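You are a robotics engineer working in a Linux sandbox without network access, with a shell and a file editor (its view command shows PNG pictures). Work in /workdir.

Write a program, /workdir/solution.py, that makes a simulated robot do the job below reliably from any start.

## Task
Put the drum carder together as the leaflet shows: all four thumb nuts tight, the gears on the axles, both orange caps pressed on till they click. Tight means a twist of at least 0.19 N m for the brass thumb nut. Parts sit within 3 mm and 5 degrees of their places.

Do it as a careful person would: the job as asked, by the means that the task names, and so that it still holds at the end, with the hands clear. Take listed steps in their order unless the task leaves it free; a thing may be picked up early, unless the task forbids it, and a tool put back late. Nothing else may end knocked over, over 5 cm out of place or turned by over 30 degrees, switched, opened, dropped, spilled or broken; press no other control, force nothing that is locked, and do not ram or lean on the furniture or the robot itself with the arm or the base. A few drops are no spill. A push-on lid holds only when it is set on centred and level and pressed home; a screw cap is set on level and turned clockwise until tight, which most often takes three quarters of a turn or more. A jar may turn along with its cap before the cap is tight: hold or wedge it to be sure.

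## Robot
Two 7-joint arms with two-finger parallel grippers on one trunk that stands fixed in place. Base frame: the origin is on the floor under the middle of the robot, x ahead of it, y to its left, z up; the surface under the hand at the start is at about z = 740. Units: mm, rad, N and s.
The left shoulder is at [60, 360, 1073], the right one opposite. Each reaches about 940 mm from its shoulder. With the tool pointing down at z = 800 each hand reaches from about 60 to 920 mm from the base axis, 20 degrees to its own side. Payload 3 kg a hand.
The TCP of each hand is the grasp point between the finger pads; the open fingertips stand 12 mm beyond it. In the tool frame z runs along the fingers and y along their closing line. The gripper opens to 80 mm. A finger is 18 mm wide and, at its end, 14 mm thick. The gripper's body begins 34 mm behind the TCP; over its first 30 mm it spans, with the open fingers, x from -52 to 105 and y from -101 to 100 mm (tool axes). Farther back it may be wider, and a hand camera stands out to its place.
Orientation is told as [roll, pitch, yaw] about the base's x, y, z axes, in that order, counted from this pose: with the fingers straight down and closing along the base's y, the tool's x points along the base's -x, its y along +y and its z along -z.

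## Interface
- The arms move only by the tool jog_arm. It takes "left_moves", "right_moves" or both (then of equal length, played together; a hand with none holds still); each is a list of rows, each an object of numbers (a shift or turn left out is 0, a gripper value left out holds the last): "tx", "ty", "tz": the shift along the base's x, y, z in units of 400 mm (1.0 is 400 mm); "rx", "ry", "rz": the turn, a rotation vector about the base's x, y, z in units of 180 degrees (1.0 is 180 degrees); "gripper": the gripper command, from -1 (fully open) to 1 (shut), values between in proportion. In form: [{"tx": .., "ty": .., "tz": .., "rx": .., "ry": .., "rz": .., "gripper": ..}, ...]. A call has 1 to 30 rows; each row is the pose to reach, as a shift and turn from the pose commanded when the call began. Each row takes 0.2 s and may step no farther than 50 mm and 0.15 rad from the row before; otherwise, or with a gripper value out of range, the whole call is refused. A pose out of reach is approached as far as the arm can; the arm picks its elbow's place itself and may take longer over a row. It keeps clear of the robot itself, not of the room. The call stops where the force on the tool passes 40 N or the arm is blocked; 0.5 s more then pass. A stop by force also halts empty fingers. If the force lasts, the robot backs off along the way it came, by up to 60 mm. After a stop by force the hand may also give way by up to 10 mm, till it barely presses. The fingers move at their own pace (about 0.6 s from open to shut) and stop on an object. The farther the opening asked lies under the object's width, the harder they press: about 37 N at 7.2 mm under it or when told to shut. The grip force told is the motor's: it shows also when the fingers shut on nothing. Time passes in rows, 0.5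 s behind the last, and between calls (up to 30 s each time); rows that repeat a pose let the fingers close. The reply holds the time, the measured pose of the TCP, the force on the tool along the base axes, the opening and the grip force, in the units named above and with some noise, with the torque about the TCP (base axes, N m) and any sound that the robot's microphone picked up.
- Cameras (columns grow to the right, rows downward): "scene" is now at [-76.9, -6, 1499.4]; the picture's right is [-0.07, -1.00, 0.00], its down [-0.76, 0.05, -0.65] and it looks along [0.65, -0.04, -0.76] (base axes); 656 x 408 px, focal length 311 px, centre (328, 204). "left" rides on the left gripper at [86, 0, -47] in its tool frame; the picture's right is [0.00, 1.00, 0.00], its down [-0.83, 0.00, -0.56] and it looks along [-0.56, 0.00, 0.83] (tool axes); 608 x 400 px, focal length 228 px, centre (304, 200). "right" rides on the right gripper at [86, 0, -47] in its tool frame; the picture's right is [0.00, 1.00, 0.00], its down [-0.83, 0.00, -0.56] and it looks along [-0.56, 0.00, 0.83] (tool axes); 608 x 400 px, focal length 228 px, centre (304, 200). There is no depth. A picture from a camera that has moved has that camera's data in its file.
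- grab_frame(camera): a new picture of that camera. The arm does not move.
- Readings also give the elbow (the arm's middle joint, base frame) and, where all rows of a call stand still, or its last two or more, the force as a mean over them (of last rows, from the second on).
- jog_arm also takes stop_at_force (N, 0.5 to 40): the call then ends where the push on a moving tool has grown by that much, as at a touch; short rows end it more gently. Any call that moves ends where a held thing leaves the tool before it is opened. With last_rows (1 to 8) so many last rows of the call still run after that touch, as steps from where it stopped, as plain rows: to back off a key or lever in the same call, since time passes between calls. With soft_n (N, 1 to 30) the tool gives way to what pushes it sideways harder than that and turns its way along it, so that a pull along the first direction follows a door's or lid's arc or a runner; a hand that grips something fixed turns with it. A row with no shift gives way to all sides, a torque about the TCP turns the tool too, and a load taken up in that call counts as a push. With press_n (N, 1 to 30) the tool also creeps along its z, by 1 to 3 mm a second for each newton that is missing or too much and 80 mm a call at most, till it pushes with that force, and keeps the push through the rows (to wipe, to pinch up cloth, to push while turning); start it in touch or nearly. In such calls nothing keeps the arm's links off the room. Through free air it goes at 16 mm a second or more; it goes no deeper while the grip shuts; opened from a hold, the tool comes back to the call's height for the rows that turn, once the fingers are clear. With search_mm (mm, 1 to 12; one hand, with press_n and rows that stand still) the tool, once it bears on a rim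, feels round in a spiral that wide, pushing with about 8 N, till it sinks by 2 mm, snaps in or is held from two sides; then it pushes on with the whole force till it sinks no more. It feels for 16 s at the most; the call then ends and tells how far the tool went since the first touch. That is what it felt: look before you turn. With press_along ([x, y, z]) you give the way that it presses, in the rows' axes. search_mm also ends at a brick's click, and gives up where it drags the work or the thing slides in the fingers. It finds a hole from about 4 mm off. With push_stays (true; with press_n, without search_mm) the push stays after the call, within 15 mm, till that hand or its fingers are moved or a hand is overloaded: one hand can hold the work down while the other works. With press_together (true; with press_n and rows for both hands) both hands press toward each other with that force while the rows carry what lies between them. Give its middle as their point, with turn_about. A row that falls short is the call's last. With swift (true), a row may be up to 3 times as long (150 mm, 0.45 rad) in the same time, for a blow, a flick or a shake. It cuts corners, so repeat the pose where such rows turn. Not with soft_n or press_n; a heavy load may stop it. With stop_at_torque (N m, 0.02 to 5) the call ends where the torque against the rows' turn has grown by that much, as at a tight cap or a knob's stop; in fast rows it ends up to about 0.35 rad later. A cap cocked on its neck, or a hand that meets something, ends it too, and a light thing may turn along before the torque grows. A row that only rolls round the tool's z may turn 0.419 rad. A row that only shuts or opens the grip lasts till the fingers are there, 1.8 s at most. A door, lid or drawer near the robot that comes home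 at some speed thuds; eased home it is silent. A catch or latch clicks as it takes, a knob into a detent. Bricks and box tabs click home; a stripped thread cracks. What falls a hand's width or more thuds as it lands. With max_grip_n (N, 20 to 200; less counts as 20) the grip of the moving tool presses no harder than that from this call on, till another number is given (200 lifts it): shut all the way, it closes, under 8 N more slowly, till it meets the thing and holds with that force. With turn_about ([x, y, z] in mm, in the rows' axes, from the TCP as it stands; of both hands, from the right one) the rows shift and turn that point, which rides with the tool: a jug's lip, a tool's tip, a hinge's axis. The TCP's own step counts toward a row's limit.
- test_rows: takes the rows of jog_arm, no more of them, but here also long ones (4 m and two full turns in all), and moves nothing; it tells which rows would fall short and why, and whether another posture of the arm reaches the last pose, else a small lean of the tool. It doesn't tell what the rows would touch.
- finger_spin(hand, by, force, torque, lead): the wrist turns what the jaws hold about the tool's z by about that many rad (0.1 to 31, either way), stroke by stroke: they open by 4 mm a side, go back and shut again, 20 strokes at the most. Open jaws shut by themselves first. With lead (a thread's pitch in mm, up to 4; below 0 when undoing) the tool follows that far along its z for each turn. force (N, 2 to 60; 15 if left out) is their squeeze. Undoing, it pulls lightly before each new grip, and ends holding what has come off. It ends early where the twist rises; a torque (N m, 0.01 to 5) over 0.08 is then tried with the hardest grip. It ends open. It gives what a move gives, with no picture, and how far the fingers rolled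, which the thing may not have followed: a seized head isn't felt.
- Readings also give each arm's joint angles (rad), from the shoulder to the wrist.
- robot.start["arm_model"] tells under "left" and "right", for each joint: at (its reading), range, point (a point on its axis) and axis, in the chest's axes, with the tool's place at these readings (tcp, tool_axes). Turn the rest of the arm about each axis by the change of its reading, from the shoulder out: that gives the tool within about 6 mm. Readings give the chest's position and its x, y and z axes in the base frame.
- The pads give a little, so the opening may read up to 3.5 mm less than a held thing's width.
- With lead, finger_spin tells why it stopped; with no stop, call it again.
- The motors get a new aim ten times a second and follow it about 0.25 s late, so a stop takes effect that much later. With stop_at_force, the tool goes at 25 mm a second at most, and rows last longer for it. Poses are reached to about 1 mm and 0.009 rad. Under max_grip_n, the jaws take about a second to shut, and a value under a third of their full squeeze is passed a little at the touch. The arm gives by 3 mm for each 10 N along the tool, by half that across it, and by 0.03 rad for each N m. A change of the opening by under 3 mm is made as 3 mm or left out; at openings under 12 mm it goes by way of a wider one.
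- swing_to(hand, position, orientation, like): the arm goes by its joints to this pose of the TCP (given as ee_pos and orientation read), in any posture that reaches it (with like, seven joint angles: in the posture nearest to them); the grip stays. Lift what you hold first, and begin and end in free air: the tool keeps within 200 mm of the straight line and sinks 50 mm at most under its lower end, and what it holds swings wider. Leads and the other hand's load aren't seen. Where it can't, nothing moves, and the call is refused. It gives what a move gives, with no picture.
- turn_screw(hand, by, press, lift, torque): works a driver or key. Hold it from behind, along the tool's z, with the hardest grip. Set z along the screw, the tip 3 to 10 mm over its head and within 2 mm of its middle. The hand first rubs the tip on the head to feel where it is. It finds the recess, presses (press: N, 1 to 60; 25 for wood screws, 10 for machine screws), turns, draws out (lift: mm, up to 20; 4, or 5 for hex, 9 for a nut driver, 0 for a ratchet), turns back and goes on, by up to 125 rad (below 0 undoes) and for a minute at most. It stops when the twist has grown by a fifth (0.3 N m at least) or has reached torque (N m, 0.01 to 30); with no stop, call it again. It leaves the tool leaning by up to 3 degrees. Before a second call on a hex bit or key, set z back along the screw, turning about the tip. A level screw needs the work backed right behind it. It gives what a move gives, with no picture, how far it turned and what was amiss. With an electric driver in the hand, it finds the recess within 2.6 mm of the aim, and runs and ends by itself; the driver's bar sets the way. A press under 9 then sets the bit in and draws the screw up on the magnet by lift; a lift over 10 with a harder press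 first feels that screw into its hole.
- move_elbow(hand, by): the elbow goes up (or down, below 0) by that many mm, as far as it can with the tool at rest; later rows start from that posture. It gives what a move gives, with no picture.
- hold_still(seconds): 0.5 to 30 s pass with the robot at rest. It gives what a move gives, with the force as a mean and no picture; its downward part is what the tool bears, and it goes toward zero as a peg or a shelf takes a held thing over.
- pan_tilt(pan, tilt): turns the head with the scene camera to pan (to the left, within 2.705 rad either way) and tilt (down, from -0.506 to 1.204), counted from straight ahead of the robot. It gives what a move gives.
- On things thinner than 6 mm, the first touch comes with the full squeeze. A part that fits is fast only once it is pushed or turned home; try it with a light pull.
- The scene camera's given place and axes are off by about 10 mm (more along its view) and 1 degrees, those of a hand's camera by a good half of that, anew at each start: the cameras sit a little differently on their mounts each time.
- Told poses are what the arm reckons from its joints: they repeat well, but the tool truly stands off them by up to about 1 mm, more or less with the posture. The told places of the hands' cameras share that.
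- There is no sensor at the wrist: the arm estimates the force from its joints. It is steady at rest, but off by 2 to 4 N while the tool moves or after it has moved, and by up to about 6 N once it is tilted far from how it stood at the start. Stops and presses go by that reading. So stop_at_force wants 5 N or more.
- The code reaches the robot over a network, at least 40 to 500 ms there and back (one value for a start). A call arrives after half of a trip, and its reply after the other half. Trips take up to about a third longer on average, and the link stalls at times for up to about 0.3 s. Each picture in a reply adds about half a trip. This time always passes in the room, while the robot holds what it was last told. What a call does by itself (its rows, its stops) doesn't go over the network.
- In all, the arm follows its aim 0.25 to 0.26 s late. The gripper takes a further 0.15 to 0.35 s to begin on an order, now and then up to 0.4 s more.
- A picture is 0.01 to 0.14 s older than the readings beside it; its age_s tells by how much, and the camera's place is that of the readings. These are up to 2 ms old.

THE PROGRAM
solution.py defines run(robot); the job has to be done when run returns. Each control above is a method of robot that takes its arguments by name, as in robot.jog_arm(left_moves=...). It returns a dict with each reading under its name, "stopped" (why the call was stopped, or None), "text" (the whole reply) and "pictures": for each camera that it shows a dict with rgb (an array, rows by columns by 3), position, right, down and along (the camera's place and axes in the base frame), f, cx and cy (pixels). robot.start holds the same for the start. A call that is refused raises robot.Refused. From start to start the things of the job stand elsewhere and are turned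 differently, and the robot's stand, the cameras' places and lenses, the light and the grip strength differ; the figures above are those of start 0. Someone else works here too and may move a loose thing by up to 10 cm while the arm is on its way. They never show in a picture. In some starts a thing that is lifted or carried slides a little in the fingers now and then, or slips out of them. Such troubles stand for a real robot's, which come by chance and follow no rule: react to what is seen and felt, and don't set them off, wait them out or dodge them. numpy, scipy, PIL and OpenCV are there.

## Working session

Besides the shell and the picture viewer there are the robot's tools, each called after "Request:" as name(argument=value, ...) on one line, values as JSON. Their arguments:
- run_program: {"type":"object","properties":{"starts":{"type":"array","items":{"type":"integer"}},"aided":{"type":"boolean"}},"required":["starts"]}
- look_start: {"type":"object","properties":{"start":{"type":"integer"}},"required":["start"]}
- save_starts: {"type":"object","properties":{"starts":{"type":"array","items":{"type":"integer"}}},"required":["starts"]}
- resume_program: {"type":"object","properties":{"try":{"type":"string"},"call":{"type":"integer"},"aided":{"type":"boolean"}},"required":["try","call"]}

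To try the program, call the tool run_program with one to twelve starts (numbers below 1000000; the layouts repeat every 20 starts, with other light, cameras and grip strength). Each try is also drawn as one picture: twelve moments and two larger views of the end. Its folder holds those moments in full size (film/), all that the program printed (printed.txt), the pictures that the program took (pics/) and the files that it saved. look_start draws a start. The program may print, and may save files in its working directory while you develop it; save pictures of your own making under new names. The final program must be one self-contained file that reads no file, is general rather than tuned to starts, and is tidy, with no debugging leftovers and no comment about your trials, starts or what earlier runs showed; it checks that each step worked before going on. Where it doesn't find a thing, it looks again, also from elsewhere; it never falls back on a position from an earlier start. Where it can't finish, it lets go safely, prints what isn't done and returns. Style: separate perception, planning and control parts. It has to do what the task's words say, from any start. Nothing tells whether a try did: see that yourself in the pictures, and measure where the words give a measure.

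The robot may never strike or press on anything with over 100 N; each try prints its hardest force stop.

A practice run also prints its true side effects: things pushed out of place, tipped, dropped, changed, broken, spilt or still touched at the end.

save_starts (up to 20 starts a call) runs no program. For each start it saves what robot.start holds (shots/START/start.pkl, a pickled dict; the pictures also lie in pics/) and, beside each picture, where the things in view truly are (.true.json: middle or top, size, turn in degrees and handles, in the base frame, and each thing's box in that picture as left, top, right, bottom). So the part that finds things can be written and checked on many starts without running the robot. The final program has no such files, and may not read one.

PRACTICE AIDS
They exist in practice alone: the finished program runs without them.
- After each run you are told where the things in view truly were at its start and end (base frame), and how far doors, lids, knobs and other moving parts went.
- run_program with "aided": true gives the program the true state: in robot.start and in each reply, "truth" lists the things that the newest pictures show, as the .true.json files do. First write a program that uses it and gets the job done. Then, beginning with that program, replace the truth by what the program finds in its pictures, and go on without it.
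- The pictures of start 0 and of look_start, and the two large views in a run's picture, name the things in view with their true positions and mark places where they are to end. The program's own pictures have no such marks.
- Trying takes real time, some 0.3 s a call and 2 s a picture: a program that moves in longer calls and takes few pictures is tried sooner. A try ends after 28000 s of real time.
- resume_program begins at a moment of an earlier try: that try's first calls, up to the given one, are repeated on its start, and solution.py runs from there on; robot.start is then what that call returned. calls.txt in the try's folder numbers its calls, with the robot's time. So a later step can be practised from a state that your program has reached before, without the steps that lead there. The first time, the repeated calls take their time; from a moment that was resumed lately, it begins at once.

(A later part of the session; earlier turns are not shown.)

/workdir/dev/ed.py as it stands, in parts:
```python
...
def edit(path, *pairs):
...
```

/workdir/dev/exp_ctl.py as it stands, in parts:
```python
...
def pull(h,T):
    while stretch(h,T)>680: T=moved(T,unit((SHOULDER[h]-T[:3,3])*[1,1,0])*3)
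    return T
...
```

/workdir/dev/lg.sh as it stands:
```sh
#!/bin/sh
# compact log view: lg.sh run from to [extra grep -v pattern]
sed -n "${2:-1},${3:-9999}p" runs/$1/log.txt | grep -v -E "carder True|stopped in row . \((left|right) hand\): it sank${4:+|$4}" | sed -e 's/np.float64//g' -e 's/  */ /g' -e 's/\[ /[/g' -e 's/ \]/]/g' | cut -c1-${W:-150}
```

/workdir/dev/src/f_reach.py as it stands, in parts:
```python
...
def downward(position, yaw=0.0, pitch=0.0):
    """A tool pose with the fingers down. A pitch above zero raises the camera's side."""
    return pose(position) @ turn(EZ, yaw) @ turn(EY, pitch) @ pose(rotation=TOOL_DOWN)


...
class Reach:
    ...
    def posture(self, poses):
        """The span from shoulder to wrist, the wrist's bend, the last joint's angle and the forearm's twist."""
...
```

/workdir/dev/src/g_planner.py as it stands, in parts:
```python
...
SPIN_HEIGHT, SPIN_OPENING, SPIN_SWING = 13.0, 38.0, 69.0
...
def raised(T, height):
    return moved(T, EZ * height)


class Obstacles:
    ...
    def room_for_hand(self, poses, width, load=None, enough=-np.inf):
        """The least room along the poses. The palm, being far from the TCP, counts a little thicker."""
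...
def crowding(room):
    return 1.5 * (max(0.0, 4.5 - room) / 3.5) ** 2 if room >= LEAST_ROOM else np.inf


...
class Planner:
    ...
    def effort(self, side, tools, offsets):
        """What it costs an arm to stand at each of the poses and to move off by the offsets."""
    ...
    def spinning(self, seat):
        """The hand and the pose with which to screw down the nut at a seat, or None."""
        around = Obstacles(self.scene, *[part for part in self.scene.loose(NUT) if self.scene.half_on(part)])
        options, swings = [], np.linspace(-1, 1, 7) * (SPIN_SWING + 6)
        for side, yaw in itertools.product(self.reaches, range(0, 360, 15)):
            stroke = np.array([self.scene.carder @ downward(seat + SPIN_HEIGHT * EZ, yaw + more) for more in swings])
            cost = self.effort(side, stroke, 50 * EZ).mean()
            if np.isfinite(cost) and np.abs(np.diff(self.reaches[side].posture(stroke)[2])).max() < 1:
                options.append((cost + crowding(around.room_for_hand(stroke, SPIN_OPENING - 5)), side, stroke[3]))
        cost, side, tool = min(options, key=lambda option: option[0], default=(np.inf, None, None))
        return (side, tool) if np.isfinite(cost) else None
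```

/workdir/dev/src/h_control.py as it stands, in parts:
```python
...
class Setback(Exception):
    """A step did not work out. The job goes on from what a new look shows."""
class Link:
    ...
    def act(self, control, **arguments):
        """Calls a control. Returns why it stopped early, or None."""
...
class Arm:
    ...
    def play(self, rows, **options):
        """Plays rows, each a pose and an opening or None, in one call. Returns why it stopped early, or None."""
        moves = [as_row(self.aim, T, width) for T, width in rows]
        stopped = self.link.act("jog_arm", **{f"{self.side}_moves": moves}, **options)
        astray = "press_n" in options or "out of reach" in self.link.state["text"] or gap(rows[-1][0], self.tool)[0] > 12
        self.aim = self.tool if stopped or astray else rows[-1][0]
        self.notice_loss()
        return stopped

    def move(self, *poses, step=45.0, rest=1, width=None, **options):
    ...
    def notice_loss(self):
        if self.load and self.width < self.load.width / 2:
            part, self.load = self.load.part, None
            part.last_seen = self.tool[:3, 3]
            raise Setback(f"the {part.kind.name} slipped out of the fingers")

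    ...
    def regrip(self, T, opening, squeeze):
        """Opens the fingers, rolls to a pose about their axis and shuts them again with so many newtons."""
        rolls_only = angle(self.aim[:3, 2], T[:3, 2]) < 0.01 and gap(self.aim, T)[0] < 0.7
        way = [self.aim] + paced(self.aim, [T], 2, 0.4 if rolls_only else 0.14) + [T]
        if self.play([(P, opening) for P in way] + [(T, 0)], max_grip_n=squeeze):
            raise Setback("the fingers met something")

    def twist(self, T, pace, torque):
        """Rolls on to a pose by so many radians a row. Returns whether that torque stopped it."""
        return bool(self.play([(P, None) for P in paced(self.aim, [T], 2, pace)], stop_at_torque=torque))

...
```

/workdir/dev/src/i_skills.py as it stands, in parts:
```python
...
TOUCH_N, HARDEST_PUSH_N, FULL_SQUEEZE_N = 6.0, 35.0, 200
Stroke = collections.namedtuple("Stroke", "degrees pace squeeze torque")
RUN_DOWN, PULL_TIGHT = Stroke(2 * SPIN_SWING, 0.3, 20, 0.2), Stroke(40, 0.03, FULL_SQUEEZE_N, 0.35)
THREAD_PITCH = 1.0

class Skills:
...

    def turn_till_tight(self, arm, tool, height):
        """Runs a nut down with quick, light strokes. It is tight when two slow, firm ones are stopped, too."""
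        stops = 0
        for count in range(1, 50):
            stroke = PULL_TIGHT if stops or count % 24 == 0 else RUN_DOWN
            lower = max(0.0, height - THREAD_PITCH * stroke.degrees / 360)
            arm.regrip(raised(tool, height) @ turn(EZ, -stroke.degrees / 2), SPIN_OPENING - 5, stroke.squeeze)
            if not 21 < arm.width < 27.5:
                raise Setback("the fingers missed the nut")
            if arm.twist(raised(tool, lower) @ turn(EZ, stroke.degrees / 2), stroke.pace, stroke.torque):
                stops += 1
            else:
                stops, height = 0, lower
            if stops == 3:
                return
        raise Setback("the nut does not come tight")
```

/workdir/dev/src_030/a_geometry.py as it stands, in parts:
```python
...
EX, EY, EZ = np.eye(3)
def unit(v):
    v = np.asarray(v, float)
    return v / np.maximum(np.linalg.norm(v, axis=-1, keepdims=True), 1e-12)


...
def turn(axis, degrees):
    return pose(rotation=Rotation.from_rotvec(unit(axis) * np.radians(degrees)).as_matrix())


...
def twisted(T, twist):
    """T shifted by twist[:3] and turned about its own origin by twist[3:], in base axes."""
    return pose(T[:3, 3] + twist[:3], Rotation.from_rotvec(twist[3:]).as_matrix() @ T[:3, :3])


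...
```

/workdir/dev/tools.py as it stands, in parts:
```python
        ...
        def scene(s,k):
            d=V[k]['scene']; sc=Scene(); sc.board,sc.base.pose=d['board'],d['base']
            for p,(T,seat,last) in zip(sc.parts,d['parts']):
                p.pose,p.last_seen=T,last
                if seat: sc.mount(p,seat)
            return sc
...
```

```bash
cd /workdir; sort -k2 -n /tmp/mon.txt | tail -1; pkill -f "free -m" ; for s in 309 319; do echo "== $s"; n=$(wc -l < runs/034_start$s/log.txt); W=170 sh dev/lg.sh 034_start$s $((n-48)) $n "swing_to|axle shift|force (left|right)" | tail -28; done
```

```text
07:08:22 2671 1.38
== 309
 213.6 #119 == side wall
 213.6 #119 PLAN side wall left pick [-222 -34 57] y90 l[5 0] o30 | put [-25 34 55] y0 l[0 -5] short 0.0 bs None seat 
 222.0 #125 follow [1.2 -1.1 0.6 -0.1 -0.1 -0.1] r0.82 v 40
 224.0 #127 follow [0. 0.1 -0.1 -0. 0. 0.] r0.87 v 41
 229.4 #129 grip 13.7 err [-0.2 -0.2 -0.3 0.1 -0.2 0.2]
 247.4 #143 lined up [0.1 -0.3 104.4 -0. 0. -0.1] F [0. 0. -3.1]
 249.7 #144 CAUGHT [0.8 -0.6 88.6 -0.1 -0. -0.1] F [-1.9 -1.7 -2.1]
 261.1 #145 felt [1.7 -0.8 8.3 0.7 0.9 -0.1] F [0. -0.9 -1.]
 263.2 #146 letting go [1.6 -0.5 1.4 0.6 0.4 -0.3] F [-1. -1.1 -1.5]
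 271.6 #154 trace 2 r0.87 [0.1 34.3 31.5 0.3 0.1 -0.3] v 48
 271.6 #154 MOUNTED side wall (0, 34.0, 31)
 271.6 #154 == feed chute
 271.6 #154 PLAN feed chute left pick [-250 -313 36] y56 l[26 -18] o66 | put [-239 -154 42] y45 l[-14 14] short 0.0 bs None SPARE 
 286.0 #161 follow [-0.1 0.1 1.1 -0. -0.8 0.3] r0.83 v 50
 288.0 #163 follow [0. 0. -0.1 0.1 0.1 -0.] r0.84 v 51
 293.8 #165 grip 49.8 err [0.1 0.7 -0.1 0. 0. -0.1]
 313.2 #179 lined up [-0.2 0.2 12.1 0.1 0.1 -0.3] F [-0.4 -1.6 -2.2]
 315.5 #180 letting go [-0. 0.3 -0.5 0. 0.4 -0.1] F [-0.7 0. -1.6]
 324.1 #188 follow [0.4 0.4 0.2 0.1 -0. -0.1] r0.81 v 58
 324.1 #188 == feed chute
 324.1 #188 PLAN feed chute left pick [-239 -154 42] y45 l[-11 11] o66 | put [-111 0 42] y180 l[0 -15] short 0.0 bs None seat 
 329.0 #192 follow [-0.2 -0.4 -0.3 0. 0. -0.1] r0.77 v 60
 331.1 #194 follow [0.1 0.1 -0.1 0. 0. -0.1] r0.80 v 61
 336.6 #196 grip 49.8 err [-0.2 0.2 -0.4 -0.1 0. 0.3]
 339.8 #199 stopped: stopped in row 3 (left hand): the held thing left the tool; the commanded pose is now the measured one
 339.8 #199 !! SETBACK in go : stopped in row 3 (left hand): the held thing left the tool; the commanded pose is now the measured one
 343.1 #200 !! SETBACK in move : the feed chute slipped out of the fingers
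 348.0 #202 END
== 319
 583.5 #394 found [-35. -130.9 6.5 0. 0. 0.1] cpu 22
 583.5 #394 == bearing rail
 583.5 #394 PLAN bearing rail left pick [-75 -131 17] y-180 l[0 -30] o30 | put [-40 34 79] y180 l[0 -30] short 10.0 bs None seat 
 610.9 #398 follow [-0.8 0.3 0.2 2.5 8. -0.] r0.78 v 128
 610.9 #398 !! SETBACK in take : the bearing rail is not where it was
 610.9 #398 == bearing rail
 610.9 #398 planner cpu 5 False
 610.9 #398 !! SETBACK in advance : no way is found to take the bearing rail
 610.9 #398 == bearing rail
 610.9 #398 FIND AGAIN bearing rail [485.7 100. 752.9]
 631.8 #408 search bearing rail True cpu 18
 631.8 #408 found [-35. -130.8 6.2 0. 0. 0.1] cpu 18
 631.8 #408 == bearing rail
 631.8 #408 PLAN bearing rail left pick [-75 -131 17] y-180 l[0 -30] o30 | put [-40 34 79] y180 l[0 -30] short 10.0 bs None seat 
 654.8 #412 follow [-1. 0.3 0.4 2.7 8.3 -0.1] r0.77 v 134
 654.8 #412 !! SETBACK in take : the bearing rail is not where it was
 654.8 #412 == bearing rail
 654.8 #412 planner cpu 5 False
 654.8 #412 !! SETBACK in advance : no way is found to take the bearing rail
 654.8 #412 == bearing rail
 654.8 #412 FIND AGAIN bearing rail [485.6 99.9 752.8]
 675.4 #422 search bearing rail True cpu 14
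 675.4 #422 found [-34.9 -130.8 6.2 0. 0. 0.1] cpu 14
 675.4 #422 == bearing rail
 675.4 #422 PLAN bearing rail left pick [-75 -131 17] y-180 l[0 -30] o30 | put [-40 34 79] y180 l[0 -30] short 10.0 bs None seat 
 694.6 #426 follow [-0.9 0.4 0.5 2.8 8.6 -0.1] r0.78 v 140
 694.6 #426 !! SETBACK in take : the bearing rail is not where it was
 698.7 #428 END
```

```bash
cd /workdir; for s in 315 313; do echo "== $s"; n=$(grep -n "SCREW" runs/034_start$s/log.txt | cut -d: -f1 | tr '\n' ' '); echo $n; grep -n -E "SCREW|SETBACK|MOUNTED thumb|PLAN thumb|SLID" runs/034_start$s/log.txt | sed 's/  */ /g' | cut -c1-140 | tail -32 | head -24; done
```

```text
== 315
249 280 326 398 404 410 415
98: 341.0 #206 !! SETBACK in travel : the right hand has no safe way
220: 698.3 #453 PLAN thumb nut right pick [ -70 -220 15] y-120 l[0 0] o34 | put [-76 -34 108] y120 l[0 0] short 0.0 bs None seat 
228: 723.4 #468 !! SETBACK in move : the thumb nut slipped out of the fingers
236: 742.3 #479 PLAN thumb nut right pick [ -70 -158 15] y-180 l[0 0] o41 | put [-76 -34 108] y120 l[0 0] short 0.0 bs None seat 
249: 798.9 #514 SCREW (-76.0, -34.0, 93)
263: 967.2 #572 MOUNTED thumb nut (-76.0, -34.0, 93)
265: 967.2 #572 PLAN thumb nut right pick [ -45 -274 15] y-80 l[-5 -1] o41 | put [-76 34 108] y-70 l[-5 -2] short 0.0 bs None seat 
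271: 989.4 #586 !! SETBACK in travel : the right hand has no safe way
280: 1010.6 #605 SCREW (-76.0, 34.0, 93)
296: 1176.9 #665 MOUNTED thumb nut (-76.0, 34.0, 93)
298: 1176.9 #665 PLAN thumb nut left pick [-116 -305 8] y-90 l[-15 0] o41 | put [ 75 -35 108] y20 l[ 5 -14] short 0.0 bs None seat 
305: 1201.1 #679 !! SETBACK in move : the thumb nut slipped out of the fingers
312: 1214.6 #689 PLAN thumb nut left pick [-211 -299 8] y90 l[-15 0] o41 | put [ 77 -33 108] y20 l[-5 14] short 0.0 bs None seat 
326: 1258.9 #719 SCREW (76.0, -34.0, 93)
340: 1419.4 #777 MOUNTED thumb nut (76.0, -34.0, 93)
343: 1419.4 #777 !! SETBACK in advance : no way is found to take the thumb nut
351: 1451.8 #788 PLAN thumb nut left pick [ -63 -169 15] y90 l[-10 0] o41 | put [-246 -159 20] y120 l[-9 -5] short 0.0 bs None SPARE 
354: 1464.5 #792 !! SETBACK in take : the thumb nut is not where it was
357: 1464.5 #792 !! SETBACK in advance : no way is found to take the thumb nut
364: 1494.1 #802 PLAN thumb nut left pick [ -63 -169 15] y100 l[-10 -2] o41 | put [-246 -159 20] y120 l[-9 -5] short 0.0 bs None SPARE 
367: 1506.4 #806 !! SETBACK in take : the thumb nut is not where it was
370: 1506.4 #806 !! SETBACK in advance : no way is found to take the thumb nut
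377: 1536.2 #816 PLAN thumb nut left pick [ -63 -169 15] y90 l[-10 0] o41 | put [-246 -159 20] y120 l[-9 -5] short 0.0 bs None SPARE 
385: 1579.3 #845 PLAN thumb nut left pick [-245 -158 14] y100 l[-5 -1] o41 | put [ 77 34 111] y-40 l[3 4] short 0.0 bs None seat 
== 313
227 262 304 307 310 313 316 319 322 325 328 331 334 337 340 343 346 349 352 355 358
313: 1332.4 #706 SCREW (-76.0, 34.0, 93)
314: 1332.4 #706 !! SETBACK in screw_down : no hand can turn the nut
316: 1332.4 #706 SCREW (-76.0, 34.0, 93)
317: 1332.4 #706 !! SETBACK in screw_down : no hand can turn the nut
319: 1332.4 #706 SCREW (-76.0, 34.0, 93)
320: 1332.4 #706 !! SETBACK in screw_down : no hand can turn the nut
322: 1332.4 #706 SCREW (-76.0, 34.0, 93)
323: 1332.4 #706 !! SETBACK in screw_down : no hand can turn the nut
325: 1332.4 #706 SCREW (-76.0, 34.0, 93)
326: 1332.4 #706 !! SETBACK in screw_down : no hand can turn the nut
328: 1332.4 #706 SCREW (-76.0, 34.0, 93)
329: 1332.4 #706 !! SETBACK in screw_down : no hand can turn the nut
331: 1332.4 #706 SCREW (-76.0, 34.0, 93)
332: 1332.4 #706 !! SETBACK in screw_down : no hand can turn the nut
334: 1332.4 #706 SCREW (-76.0, 34.0, 93)
335: 1332.4 #706 !! SETBACK in screw_down : no hand can turn the nut
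337: 1332.4 #706 SCREW (-76.0, 34.0, 93)
338: 1332.4 #706 !! SETBACK in screw_down : no hand can turn the nut
340: 1332.4 #706 SCREW (-76.0, 34.0, 93)
341: 1332.4 #706 !! SETBACK in screw_down : no hand can turn the nut
343: 1332.4 #706 SCREW (-76.0, 34.0, 93)
344: 1332.4 #706 !! SETBACK in screw_down : no hand can turn the nut
346: 1332.4 #706 SCREW (-76.0, 34.0, 93)
347: 1332.4 #706 !! SETBACK in screw_down : no hand can turn the nut
```

```bash
cd /workdir; echo 315; W=130 sh dev/lg.sh 034_start315 385 420 "swing_to|force (left|right)|==" ; echo 311;  grep -n -E "SCREW|SETBACK|MOUNTED thumb|SLID" runs/034_start311/log.txt | sed 's/  */ /g' | cut -c1-110 | head -16; echo 318; grep -n -E "SCREW|SETBACK|MOUNTED thumb|SLID|force on the tool p" runs/034_start318/log.txt | sed 's/  */ /g' | cut -c1-110 | head -22
```

```text
315
 1579.3 #845 PLAN thumb nut left pick [-245 -158 14] y100 l[-5 -1] o41 | put [77 34 111] y-40 l[3 4] short 0.0 bs None seat 
 1588.2 #851 follow [-0. -0. -0. 0. -0. 0.] r0.77 v 232
 1590.0 #853 follow [-0.1 0.1 0.1 -0. 0. -0.] r0.78 v 233
 1594.7 #855 grip 24.7 err [-0.5 0. 0.1 0. -0.1 -0.]
 1609.3 #868 lined up [-0.8 -0.1 11.6 0.1 -0.1 0.] F [0.7 0.4 1.7]
 1611.2 #869 letting go [-0.4 -0.2 -3.5 0.1 -0.1 0.] F [-0.2 1.1 0.5]
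 1618.7 #877 trace 2 r0.52 [76.3 33.3 101.4 0.5 0.7 140.] v 240
 1618.7 #877 trace 2 r0.53 [76.4 33.2 101.6 1. 1.1 140.] v 240
 1618.7 #877 SCREW (76.0, 34.0, 93)
 1642.6 #891 !! SETBACK in screw_down : the fingers missed the nut
 1642.6 #891 SCREW (76.0, 34.0, 93)
 1665.9 #905 !! SETBACK in screw_down : the fingers missed the nut
 1665.9 #905 SCREW (76.0, 34.0, 93)
 1688.4 #918 !! SETBACK in screw_down : the fingers missed the nut
 1688.4 #918 SCREW (76.0, 34.0, 93)
 1712.7 #932 !! SETBACK in screw_down : the fingers missed the nut
311
191: 656.4 #465 SCREW (-76.0, -34.0, 93)
205: 820.1 #525 MOUNTED thumb nut (-76.0, -34.0, 93)
221: 856.6 #555 SCREW (76.0, -34.0, 93)
238: 1034.4 #618 MOUNTED thumb nut (76.0, -34.0, 93)
247: 1054.9 #633 !! SETBACK in move : the thumb nut slipped out of the fingers
270: 1124.9 #678 SCREW (76.0, 34.0, 93)
272: 1472.4 #786 !! SETBACK in screw_down : the nut does not come tight
274: 1472.4 #786 SCREW (76.0, 34.0, 93)
288: 1841.6 #897 !! SETBACK in screw_down : the nut does not come tight
290: 1841.6 #897 SCREW (76.0, 34.0, 93)
300: 2201.4 #1008 !! SETBACK in screw_down : the nut does not come tight
302: 2201.4 #1008 SCREW (76.0, 34.0, 93)
308: 2232.1 #1024 !! SETBACK in screw_down : the fingers missed the nut
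310: 2232.1 #1024 SCREW (76.0, 34.0, 93)
314: 2244.3 #1033 !! SETBACK in screw_down : the carder was moved
316: 2244.3 #1033 SCREW (76.0, 34.0, 93)
318
29: 97.2 #49 !! SETBACK in travel : the left hand has no safe way
39: 144.2 #79 !! SETBACK in check_grip : the fingers missed the thumb nut
44: 172.1 #90 !! SETBACK in take : the thumb nut is not where it was
97: 354.8 #207 !! SETBACK in travel : the right hand has no safe way
219: 768.5 #492 SCREW (-76.0, -34.0, 93)
255: 1141.1 #600 !! SETBACK in screw_down : the nut does not come tight
257: 1141.1 #600 SCREW (-76.0, -34.0, 93)
277: 1271.3 #646 MOUNTED thumb nut (-76.0, -34.0, 93)
290: 1308.1 #676 SCREW (-76.0, 34.0, 93)
322: 1584.3 #763 MOUNTED thumb nut (-76.0, 34.0, 93)
336: 1628.7 #796 SCREW (76.0, -34.0, 93)
368: 1958.2 #897 MOUNTED thumb nut (76.0, -34.0, 93)
390: 2037.3 #958 SCREW (76.0, 34.0, 93)
393: 2148.4 #996 stopped: stopped in row 6 (right hand): the force on the tool passed its limit at 40 N (the r
394: 2152.4 #999 !! SETBACK in screw_down : the fingers met something
396: 2152.4 #999 SCREW (76.0, 34.0, 93)
443: 2528.9 #1109 !! SETBACK in screw_down : the nut does not come tight
445: 2528.9 #1109 SCREW (76.0, 34.0, 93)
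481: 2770.7 #1180 !! SETBACK in screw_down : the fingers missed the nut
483: 2770.7 #1180 SCREW (76.0, 34.0, 93)
485: 2776.1 #1186 !! SETBACK in screw_down : the carder was moved
487: 2776.1 #1186 SCREW (76.0, 34.0, 93)
```

```bash
cd /workdir; echo 311; W=120 sh dev/lg.sh 034_start311 191 205 "swing_to|force (left|right)|=="; W=120 sh dev/lg.sh 034_start311 262 290 "swing_to|force (left|right)|=="; echo 318;  W=120 sh dev/lg.sh 034_start318 213 262 "swing_to|force (left|right)|==" | awk 'NR<14 || NR%4==0'; grep -n "carder True" runs/034_start318/log.txt | sed -n '/^2[0-9][0-9]:/p' | sed 's/  */ /g' | head -8
```

```text
311
 656.4 #465 SCREW (-76.0, -34.0, 93)
 687.0 #479 stopped: stopped in row 5 (left hand): the torque grew by the amount asked; the commanded pose is now the me
 687.0 #479 twist stopped after 55 limit 0.2 w 25.2 z 110.5
 804.8 #513 stopped: stopped in row 3 (left hand): the torque grew by the amount asked; the commanded pose is now the me
 804.8 #513 twist stopped after 17 limit 0.2 w 25.0 z 106.1
 809.1 #515 stopped: stopped in row 3 (left hand): the torque grew by the amount asked; the commanded pose is now the me
 809.1 #515 twist stopped after 2 limit 0.35 w 24.8 z 106.0
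 812.8 #517 stopped: stopped in row 4 (left hand): the torque grew by the amount asked; the commanded pose is now the me
 812.8 #517 twist stopped after 4 limit 0.35 w 24.6 z 106.1
 820.1 #525 trace 2 r0.87 [-76.9 -34.6 94. -0.7 -1.9 -0.] v 151
 820.1 #525 MOUNTED thumb nut (-76.0, -34.0, 93)
 1110.3 #668 lined up [0.1 0.2 10.8 0.2 -0.1 0.] F [-1.6 0.2 0.5]
 1111.9 #669 CAUGHT [-0.1 0.5 5. 0.2 -0.1 0.] F [-1.7 0.6 0.7]
 1117.7 #670 felt [-1.6 -1.5 -10.6 -0.1 0.3 -0.1] F [-0.1 1.4 0.8]
 1117.7 #670 letting go [-1.6 -1.5 -10.6 -0.1 0.3 -0.1] F [-0.1 1.4 0.8]
 1124.9 #678 trace 2 r0.90 [75.6 33.2 89. 0. 0.3 109.9] v 185
 1124.9 #678 SCREW (76.0, 34.0, 93)
 1472.4 #786 !! SETBACK in screw_down : the nut does not come tight
 1472.4 #786 SCREW (76.0, 34.0, 93)
 1599.8 #828 stopped: stopped in row 6 (left hand): the torque grew by the amount asked; the commanded pose is now the m
 1599.8 #828 twist stopped after 73 limit 0.2 w 25.0 z 105.9
 1632.1 #836 stopped: stopped in row 7 (left hand): the torque grew by the amount asked; the commanded pose is now the m
 1632.1 #836 twist stopped after 92 limit 0.2 w 25.0 z 106.1
 1696.1 #854 stopped: stopped in row 5 (left hand): the torque grew by the amount asked; the commanded pose is now the m
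 1696.1 #854 twist stopped after 65 limit 0.2 w 24.6 z 106.3
 1793.6 #882 stopped: stopped in row 9 (left hand): the torque grew by the amount asked; the commanded pose is now the m
 1793.6 #882 twist stopped after 107 limit 0.2 w 25.0 z 106.2
 1815.3 #888 stopped: stopped in row 3 (left hand): the torque grew by the amount asked; the commanded pose is now the m
 1815.3 #888 twist stopped after 36 limit 0.2 w 24.6 z 105.9
 1841.6 #897 !! SETBACK in screw_down : the nut does not come tight
 1841.6 #897 SCREW (76.0, 34.0, 93)
318
 761.8 #484 off by [6.7 1.2] left [0.62, 0.67, 0.01, 1.52, -0.01, 0.96, -0.96] [623.88, 0.95, -0.99, 0.0]
 763.4 #486 off by [7.5 1.2] left [0.59, 0.79, 0.01, 1.28, -0.01, 1.08, -1.0] [663.06, 1.08, -1.03, 0.0]
 768.5 #492 trace 2 r0.86 [-76.6 -34. 99.4 -0.9 -3.1 50.] v 150
 768.5 #492 SCREW (-76.0, -34.0, 93)
 847.3 #519 stopped: stopped in row 6 (left hand): the torque grew by the amount asked; the commanded pose is now the me
 847.3 #519 twist stopped after 71 limit 0.2 w 25.1 z 107.2
 904.0 #535 stopped: stopped in row 3 (left hand): the torque grew by the amount asked; the commanded pose is now the me
 904.0 #535 twist stopped after 24 limit 0.2 w 25.1 z 105.1
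 921.7 #539 stopped: stopped in row 9 (left hand): the torque grew by the amount asked; the commanded pose is now the me
 921.7 #539 twist stopped after 130 limit 0.2 w 24.5 z 106.6
 944.5 #545 stopped: stopped in row 3 (left hand): the torque grew by the amount asked; the commanded pose is now the me
 944.5 #545 twist stopped after 38 limit 0.2 w 25.1 z 105.4
 959.0 #549 stopped: stopped in row 3 (left hand): the torque grew by the amount asked; the commanded pose is now the me
 973.3 #553 twist stopped after 43 limit 0.2 w 24.9 z 106.3
 1000.6 #561 twist stopped after 20 limit 0.2 w 25.1 z 106.3
 1022.8 #567 twist stopped after 26 limit 0.35 w 25.1 z 105.7
 1052.4 #575 twist stopped after 22 limit 0.2 w 25.1 z 106.3
 1083.6 #583 twist stopped after 21 limit 0.2 w 25.1 z 106.4
 1112.8 #591 twist stopped after 22 limit 0.2 w 25.1 z 106.3
 1141.1 #600 SCREW (-76.0, -34.0, 93)
206: 731.6 #474 carder True [ 1.9 2.2 2. -0.2] s0.81 v 146 
207: 733.6 #476 carder True [ 0.2 -0.1 0.1 0. ] s0.80 v 147 
216: 768.5 #492 carder True [ 0.2 -0.1 -0.4 0.2] s0.81 v 150 
220: 777.0 #498 carder True [-0.6 0.1 0.3 0. ] s0.81 v 153 
260: 1153.5 #609 carder True [-0.7 -1.5 -1.3 -0.5] s0.76 v 156 
275: 1271.3 #646 carder True [-0.2 0.4 -0. 0.2] s0.76 v 159 
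283: 1292.7 #662 carder True [-0.2 -0.9 -0.5 -0.1] s0.81 v 165 
284: 1294.6 #664 carder True [0. 0. 0.1 0. ] s0.81 v 166 
```

```bash
cd /workdir; cat > /tmp/p6.py <<'EOF'
exec(open('/workdir/dev/ed.py').read())
edit('src/i_skills.py',
'RUN_DOWN, PULL_TIGHT = Stroke(2 * SPIN_SWING, 0.3, 20, 0.2), Stroke(40, 0.03, FULL_SQUEEZE_N, 0.35)\n',
'RUN_DOWN = Stroke(2 * SPIN_SWING, 0.3, 20, 0.2)\nPROBE, PULL_TIGHT = Stroke(30, 0.03, FULL_SQUEEZE_N, 0.22), Stroke(30, 0.03, FULL_SQUEEZE_N, 0.35)\n',
('    def turn_till_tight(self', None),
'''    def turn_till_tight(self, arm, tool, height):
        """Runs a nut down with quick, light strokes. It is tight when it stops a slow, firm one before and after a hard pull."""
        def is_stopped(stroke):
            nonlocal height
            lower = max(0.0, height - THREAD_PITCH * stroke.degrees / 360)
            arm.regrip(raised(tool, height) @ turn(EZ, -stroke.degrees / 2), SPIN_OPENING - 5, stroke.squeeze)
            if not 21 < arm.width < 27.5:
                raise Setback("the fingers missed the nut")
            stopped = arm.twist(raised(tool, lower) @ turn(EZ, stroke.degrees / 2), stroke.pace, stroke.torque)
            height = height if stopped else lower
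            return stopped

        for count in range(32):
            if (is_stopped(RUN_DOWN) or height == 0 and count % 3 == 0) and is_stopped(PROBE):
                is_stopped(PULL_TIGHT)
                if is_stopped(PROBE):
                    return
        raise Setback("the nut does not come tight")
''')
edit('src/h_control.py',
'''        self.notice_loss()
        return stopped
''','''        if stopped and "left the tool" in stopped:
            self.link.act("hold_still", seconds=2.0)
        self.notice_loss()
        return stopped
''')
edit('src/g_planner.py',
('        for side, yaw in itertools.product(self.reaches, range(0, 360, 15)):\n            stroke','        cost, side, tool = min(options'),
'''        for side, lean, yaw in itertools.product(self.reaches, range(4), range(0, 360, 15)):
            upright = self.scene.carder @ downward(seat + SPIN_HEIGHT * EZ, yaw)
            toward_shoulder = unit(np.cross(EZ, self.reaches[side].shoulder - upright[:3, 3]))
            tool = twisted(upright, np.r_[0, 0, 0, np.radians(lean) * toward_shoulder])
            stroke = np.array([tool @ turn(EZ, more) for more in swings])
            cost = self.effort(side, stroke, 50 * EZ).mean() + 0.5 * lean
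            if np.isfinite(cost) and np.abs(np.diff(self.reaches[side].posture(stroke)[2])).max() < 1:
                options.append((cost + crowding(around.room_for_hand(stroke, SPIN_OPENING - 5)), side, tool))
''')
EOF
python /tmp/p6.py; for s in 311 315 301; do echo == $s; grep -A9 "nut slipped out" runs/034_start$s/log.txt | grep -E "slipped|found|follow|PLAN" | sed 's/  */ /g' | cut -c1-110; done; echo; grep -E "found|follow|SETBACK" runs/034_start315/log.txt | sed -n '/^ *14[12]/,/^ *157/p' | sed 's/  */ /g' | cut -c1-100 | head -14; grep -E "found|SETBACK|PLAN th" runs/034_start301/log.txt | tail -32 | head -8 | sed 's/  */ /g' | cut -c1-120
```

```text
== 311
 1054.9 #633 !! SETBACK in move : the thumb nut slipped out of the fingers
 1070.3 #643 found [ -85.4 -110.6 3.1 -0. 0. -0. ] cpu 6
 1070.3 #643 PLAN thumb nut right pick [ -85 -111 14] y70 l[0 0] o41 | put [ 76 34 111] y-70 l[0 0] short 0.0 
== 315
 723.4 #468 !! SETBACK in move : the thumb nut slipped out of the fingers
 742.3 #479 found [ -69.6 -157.8 6.9 0. 0.1 -0. ] cpu 12
 742.3 #479 PLAN thumb nut right pick [ -70 -158 15] y-180 l[0 0] o41 | put [-76 -34 108] y120 l[0 0] short 0.
 1201.1 #679 !! SETBACK in move : the thumb nut slipped out of the fingers
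 1214.6 #689 found [ -62.8 -170.2 6.8 -39.9 -175.4 -0. ] cpu 6
 1214.6 #689 PLAN thumb nut left pick [-211 -299 8] y90 l[-15 0] o41 | put [ 77 -33 108] y20 l[-5 14] short 0.
 1224.9 #693 follow [ 0.6 -0.1 -0.1 -0. 0. 0. ] r0.87 v 190
 1226.7 #695 follow [-0. 0. -0. 0. 0. -0.] r0.85 v 191
== 301

 1419.4 #777 !! SETBACK in advance : no way is found to take the thumb nut
 1451.8 #788 found [ -62.7 -170.2 1.9 0. 0.1 -0. ] cpu 6
 1464.5 #792 follow [ 0.3 0.2 5.2 -155.5 -90.7 -0. ] r0.00 v 210
 1464.5 #792 !! SETBACK in take : the thumb nut is not where it was
 1464.5 #792 !! SETBACK in advance : no way is found to take the thumb nut
 1494.1 #802 found [ -62.8 -170.4 2. 0. 0.1 -0. ] cpu 6
 1506.4 #806 follow [ 0.2 0. 5. -100.7 -149.2 -0. ] r0.00 v 216
 1506.4 #806 !! SETBACK in take : the thumb nut is not where it was
 1506.4 #806 !! SETBACK in advance : no way is found to take the thumb nut
 1536.2 #816 found [ -63. -170.4 1.8 0. 0.1 -0. ] cpu 6
 1549.2 #820 follow [ 0.2 0.1 1.1 -0. 0. -0. ] r0.75 v 222
 1550.9 #822 follow [-0. -0.1 0. 0. 0. -0. ] r0.77 v 223
 1579.3 #845 follow [ 1.3 -0.5 -3.8 0.1 -0. -0. ] r0.79 v 230
 45.6 #36 PLAN thumb nut right pick [ 21 -151 15] y80 l[-10 2] o41 | put [ -71 -219 18] y140 l[-6 -8] short 0.0 bs None 
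 114.0 #69 PLAN thumb nut right pick [ 66 -141 16] y-60 l[-9 -5] o41 | put [ -36 -189 18] y-40 l[-6 -8] short 0.0 bs Non
 127.2 #75 !! SETBACK in take : the thumb nut is not where it was
 305.4 #189 !! SETBACK in travel : the right hand has no safe way
 739.3 #511 PLAN thumb nut right pick [ -69 -220 15] y-50 l[0 0] o41 | put [-76 -34 108] y-150 l[0 0] short 0.0 bs None 
 761.4 #525 !! SETBACK in travel : the right hand has no safe way
 950.1 #601 PLAN thumb nut right pick [ -34 -258 13] y90 l[0 0] o41 | put [ 76 -34 108] y-170 l[0 0] short 0.0 bs None s
 1155.2 #693 PLAN thumb nut left pick [-181 -313 10] y-80 l[-10 -2] o41 | put [-77 33 111] y60 l[ 9 -5] short 0.0 bs Non
```

```bash
cd /workdir; wc -l dev/src/*.py; cat dev/build.sh; cat dev/hooks.py; ps aux | head -20
```

```text
   297 dev/src/a_geometry.py
   219 dev/src/b_models.py
   205 dev/src/c_edges.py
    62 dev/src/d_calibration.py
   188 dev/src/e_finding.py
   257 dev/src/e_scene.py
   112 dev/src/f_reach.py
   435 dev/src/g_planner.py
   160 dev/src/h_control.py
   345 dev/src/i_skills.py
   173 dev/src/j_job.py
  2453 total
cat /workdir/dev/src/*.py /workdir/dev/hooks.py ${1:-/dev/null} > /workdir/solution.py && python -c "import ast;ast.parse(open('/workdir/solution.py').read())"


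# ---------------- development hooks (not part of the final program)
import os, pickle, time, traceback
np.set_printoptions(precision=1, suppress=True, linewidth=200)
_T0 = time.time(); _LOG = open('log.txt', 'a'); _J = {}; _VIEWS = []
def log(*a):
    j = _J.get('job'); _LOG.write(f"{j.skills.link.state['time'] if j else 0:7.1f} #{_J.get('calls', 0):<4d} " + ' '.join(map(str, a)) + '\n'); _LOG.flush()
def _tw(A, B):
    t = twist_between(A, B); return np.r_[t[:3], np.degrees(t[3:])]
def _rel(F, T): return _tw(np.eye(4), inverse(F) @ T)
def _td(T, F):
    l, y = lean_and_yaw(inverse(F) @ T); return f"{np.round((inverse(F) @ T)[:3, 3]).astype(int)} y{y:.0f} l{np.degrees(l[:2]).round().astype(int)}"
def _wrap(owner, name, before=None, after=None):
    f = getattr(owner, name) if not isinstance(owner, dict) else owner[name]
    def g(*a, **k):
        t = time.process_time(); memo = before(*a, **k) if before else None
        try: r = f(*a, **k)
        except Setback as e:
            if not getattr(e, 'told', 0): e.told = 1; log('!! SETBACK in', name, ':', str(e)[:200])
            raise
        if after: after(r, memo, time.process_time() - t, *a, **k)
        return r
    if isinstance(owner, dict): owner[name] = g
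    else: setattr(owner, name, g)
def _act(r, m, t, link, control, **k):
    _J['calls'] = _J.get('calls', 0) + 1; st = link.state
    if (st['time'] > _J.get('t0', 0) + 3600 or time.time() > _T0 + 6600) and not _J.get('abort'): _J['abort'] = 1; raise TimeoutError('dev guard')
    heard = re.search(r'heard:.*', st['text'])
    if heard: log('   HEARD', heard[0][:100])
    if st['stopped'] and not re.search('as was asked', st['stopped']): log('   stopped:', st['stopped'][:260])
    if control != 'jog_arm': log('   ', control, st.get('fingers rolled'), k.get('hand'), st.get(k.get('hand', 'left') + '_ee_pos'), np.round(st[k.get('hand', 'left') + '_joint angles'], 2).tolist(), np.round(k.get('like', []), 2).tolist())
    for s in ('left', 'right'):
        if np.linalg.norm(st[s + '_force']) > 12 and not _J.get('quiet'): log('   force', s, st[s + '_force'])
_wrap(Link, 'act', after=_act)
def _look(v, m, t, arm):
    _J['calls'] = _J.get('calls', 0) + 1; v.name = len(_VIEWS)
    _VIEWS.append(dict(side=arm.side, told=v.told, width=v.width, err=arm.camera.error, call=_J['calls'], time=arm.link.state['time'], load=arm.load and (arm.load.part.kind.name, arm.load.pose), scene=_scene_data()))
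    pickle.dump(_VIEWS[-1], open('views.pkl', 'ab'))
_wrap(Arm, 'look', after=_look)
def _moved(r, m, t, arm, *poses, **k):
    d = gap(poses[-1], arm.tool)
    if not r and 'press_n' not in k and (d[0] > 4 or d[1] > 2) and not _J.get('quiet'): log('   off by', np.array(d), arm.side, np.array(arm.reading('joint angles')).round(2).tolist(), np.round(arm.reach.posture(poses[-1]), 2).tolist())
_wrap(Arm, 'move', after=_moved)
_wrap(Arm, 'go'); _wrap(Skills, 'travel'); _wrap(Skills, 'put_on'); _wrap(Skills, 'take'); _wrap(Job, 'advance'); _wrap(Skills, 'size_up')
def _scene_data():
    sc = _J['job'].scene
    return dict(board=sc.board, base=sc.base.pose, parts=[(p.pose, p.seat, p.last_seen) for p in sc.parts])
def _checkpoint():
    j = _J['job']; A = j.skills.arms
    if any(a.load for a in A.values()): return
    os.makedirs('/workdir/dev/ckpt', exist_ok=True); st = j.skills.link.state
    key = '%.1f_%.0f' % (st['time'], st['left_ee_pos'][0] + st['right_ee_pos'][1])
    pickle.dump(dict(scene=_scene_data(), calls=_J.get('calls', 0), arms={s: (a.aim, a.camera.error, None) for s, a in A.items()}, model=_J['model']), open(f'/workdir/dev/ckpt/{key}.pkl', 'wb'))
def _plan(job, plan, lifted=True):
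    sc = job.scene; g = plan.put.goal
    log('PLAN', plan.pick.part.kind.name, plan.side, 'pick', _td(plan.pick.pose @ plan.hold.tool, sc.board), 'o%.0f' % plan.pick.opening, '| put', _td(g.pose() @ plan.hold.tool, g.frame), 'short', plan.put.short, 'bs', plan.put.backstop, 'seat' if g.seat else 'SPARE', '' if lifted else 'HOME')
_wrap(Job, 'carry_out', before=_plan)
_wrap(Job, 'advance', before=lambda job, kind: (_checkpoint(), log('==', kind.name)))
_wrap(Job, 'find_again', before=lambda job, part: log('FIND AGAIN', part.kind.name, part.last_seen), after=lambda r, m, t, job, part: log('  found', _rel(job.scene.board, part.pose), 'cpu %.0f' % t))
_wrap(Job, 'screw_down', before=lambda job, part, seat: log('SCREW', seat))
_wrap(Planner, 'next_move', after=lambda r, m, t, *a, **k: (t > 20 or not r) and log('  planner cpu %.0f' % t, bool(r)))
_wrap(Planner, 'placing', after=lambda r, m, t, pl, side, part, hold, goals: goals and log('  placing', r and (_td(r.goal.pose() @ hold.tool, r.goal.frame), r.short, r.goal.seat)))
_wrap(Scene, 'take_stock', after=lambda r, m, t, sc, v: log('stock', r, 'cpu %.0f' % t, _tw(np.eye(4), sc.board), [p.kind.name for p in sc.parts if p.pose is None]))
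_wrap(globals(), 'calibrate', after=lambda r, m, t, c, v: log('calibrate', r, c.error[:3], np.degrees(c.error[3:]), 'cpu %.0f' % t))
def _rating(r, m, t, sc, *a): _J['rating'] = r[1]
_wrap(Scene, 'settle', after=_rating); _wrap(Scene, 'trace', after=_rating)
_wrap(Scene, 'trace', after=lambda r, m, t, sc, part, starts, v: log('   trace', len(starts), 'r%.2f' % r[1], _rel(sc.carder, r[0]), 'v', v[-1].name))
_wrap(Scene, 'search', after=lambda r, m, t, sc, parts, v, *a, **k: log('   search', parts[0].kind.name, r, 'cpu %.0f' % t))
_wrap(Scene, 'follow', before=lambda sc, p, v: p.pose, after=lambda r, m, t, sc, p, v: log('   follow', r and _tw(m, p.pose), 'r%.2f' % _J['rating'], 'v', v[-1].name))
def _fit(r, m, t, shape, *a, **k):
    if _J.get('job') and shape is _J['job'].scene.assembly: _J['cscore'] = max(_J.get('cscore', 0), r.score)
_wrap(globals(), 'fit_edges', after=_fit)
def _fc(sc, v): _J['cscore'] = 0; return sc.carder
_wrap(Scene, 'follow_carder', before=_fc, after=lambda r, m, t, sc, v: log('   carder', r, _rel(m, sc.carder)[[0, 1, 2, 5]], 's%.2f' % _J['cscore'], 'v', v[-1].name, 'cpu %.0f' % t if t > 3 else ''))
_wrap(Scene, 'axle_shift', after=lambda r, *a: log('   axle shift %.1f' % r))
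_wrap(Scene, 'mount', after=lambda r, m, t, sc, p, seat: log('MOUNTED', p.kind.name, seat))
_wrap(globals(), 'slide_in_hand', after=lambda r, m, t, kind, T, e, v: r is not None and log('   SLID', _tw(shift(z=5), r @ shift(z=5))[[0, 2, 4]], 'v', e.name, v[-1].name))
_wrap(Arm, 'wriggle', before=lambda arm, *a: _where(arm, 'CAUGHT'), after=lambda r, m, t, arm, *a: _where(arm, 'wriggled'))
_wrap(Arm, 'twist', before=lambda arm, *a: (arm.tool, arm.width), after=lambda r, m, t, arm, T, pace, torque: r and log('   twist stopped after %.0f' % gap(m[0], arm.tool)[1], 'limit', torque, 'w', m[1], 'z %.1f' % _rel(_J['job'].scene.carder, arm.tool)[2]))
_wrap(Skills, 'check_grip', before=lambda sk, arm, part, hold, planned: log('   grip', arm.width, 'err', _tw(planned, inverse(arm.tool) @ part.pose)))
def _where(arm, tag):
    g = _J.get('goal')
    if g and arm.load: log('  ', tag, _rel(g.frame @ pose(g.place[:3, 3]), arm.tool @ arm.load.pose @ pose(rotation=g.place[:3, :3].T)), 'F', arm.force)
_wrap(Skills, 'put_on', before=lambda sk, arm, put, h: _J.update(goal=put.goal), after=lambda *a: _J.update(goal=None))
_wrap(Skills, 'line_up', after=lambda r, m, t, sk, arm, g: _where(arm, 'lined up'))
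_wrap(Arm, 'feel_in', before=lambda arm, *a: _where(arm, 'CAUGHT'), after=lambda r, m, t, arm, *a: _where(arm, 'felt'))
_wrap(Skills, 'let_go', before=lambda sk, arm: _where(arm, 'letting go'))
def _snap(sk, arm, g): _J['quiet'] = _J['push'] = 1
_wrap(Skills, 'snap_on', before=_snap, after=lambda *a: _J.update(quiet=0, push=0))
_wrap(Arm, 'move', after=lambda r, m, t, arm, *a, **k: _J.get('push') and _where(arm, 'push'))
_run, _init, _bearings = run, Job.__init__, Job.get_bearings
def _job_init(job, robot):
    st = robot.start; state = None
    if st['time'] > 0:
        def _off(f):
            t, p = map(float, f[:-4].split('_')); return abs(t - st['time']) + abs(p - st['left_ee_pos'][0] - st['right_ee_pos'][1])
        state = pickle.load(open('/workdir/dev/ckpt/' + min(os.listdir('/workdir/dev/ckpt'), key=_off), 'rb'))
        st.setdefault('arm_model', state['model']); st['arm_model'] = state['model']
    _init(job, robot); _J.update(job=job, model=st['arm_model'])
    if state:
        sc, d = job.scene, state['scene']; sc.board, sc.base.pose = d['board'], d['base']; _J['calls'] = state['calls']
        for p, (T, seat, last) in zip(sc.parts, d['parts']):
            p.pose, p.last_seen = T, last
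            if seat: sc.mount(p, seat)
        for s, a in job.skills.arms.items(): a.aim, a.camera.error, _ = state['arms'][s]
        job.get_bearings = lambda: None
Job.__init__ = _job_init
def run(robot):
    try: _run(robot)
    except Exception: log(traceback.format_exc()); print(traceback.format_exc()[-400:])
    log('END')
USER       PID %CPU %MEM    VSZ   RSS TTY      STAT START   TIME COMMAND
root         1  0.3  0.3  66680 14332 ?        S<Ll Dec24   3:20 /process_api --firecracker-init --addr 0.0.0.0:2024 --max-ws-buffer-size 32768 --block-local-connections --log-vsock-port 5002 --control-vsock-port 5001 --listen-vsock-port 2024 --tcp-readiness-only --auth-required
root         2  0.0  0.0      0     0 ?        S    Dec24   0:00 [kthreadd]
root         3  0.0  0.0      0     0 ?        S    Dec24   0:00 [pool_workqueue_release]
root         4  0.0  0.0      0     0 ?        I<   Dec24   0:00 [kworker/R-rcu_gp]
root         5  0.0  0.0      0     0 ?        I<   Dec24   0:00 [kworker/R-sync_wq]
root         6  0.0  0.0      0     0 ?        I<   Dec24   0:00 [kworker/R-kvfree_rcu_reclaim]
root         7  0.0  0.0      0     0 ?        I<   Dec24   0:00 [kworker/R-slub_flushwq]
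root         8  0.0  0.0      0     0 ?        I<   Dec24   0:00 [kworker/R-netns]
root        10  0.0  0.0      0     0 ?        I<   Dec24   0:00 [kworker/0:0H-kblockd]
root        13  0.0  0.0      0     0 ?        I<   Dec24   0:00 [kworker/R-mm_percpu_wq]
root        14  0.0  0.0      0     0 ?        S    Dec24   0:00 [ksoftirqd/0]
root        15  0.0  0.0      0     0 ?        I    Dec24   0:03 [rcu_preempt]
root        16  0.0  0.0      0     0 ?        S    Dec24   0:00 [rcu_exp_par_gp_kthread_worker/0]
root        17  0.0  0.0      0     0 ?        S    Dec24   0:00 [rcu_exp_gp_kthread_worker]
root        18  0.0  0.0      0     0 ?        S    Dec24   0:00 [migration/0]
root        19  0.0  0.0      0     0 ?        I<   Dec24   0:00 [kworker/R-vmap_drain]
root        20  0.0  0.0      0     0 ?        I<   Dec24   0:00 [kworker/R-vmap_drain_helpers]
root        21  0.0  0.0      0     0 ?        S    Dec24   0:00 [cpuhp/0]
root        22  0.0  0.0      0     0 ?        S    Dec24   0:00 [cpuhp/1]
```

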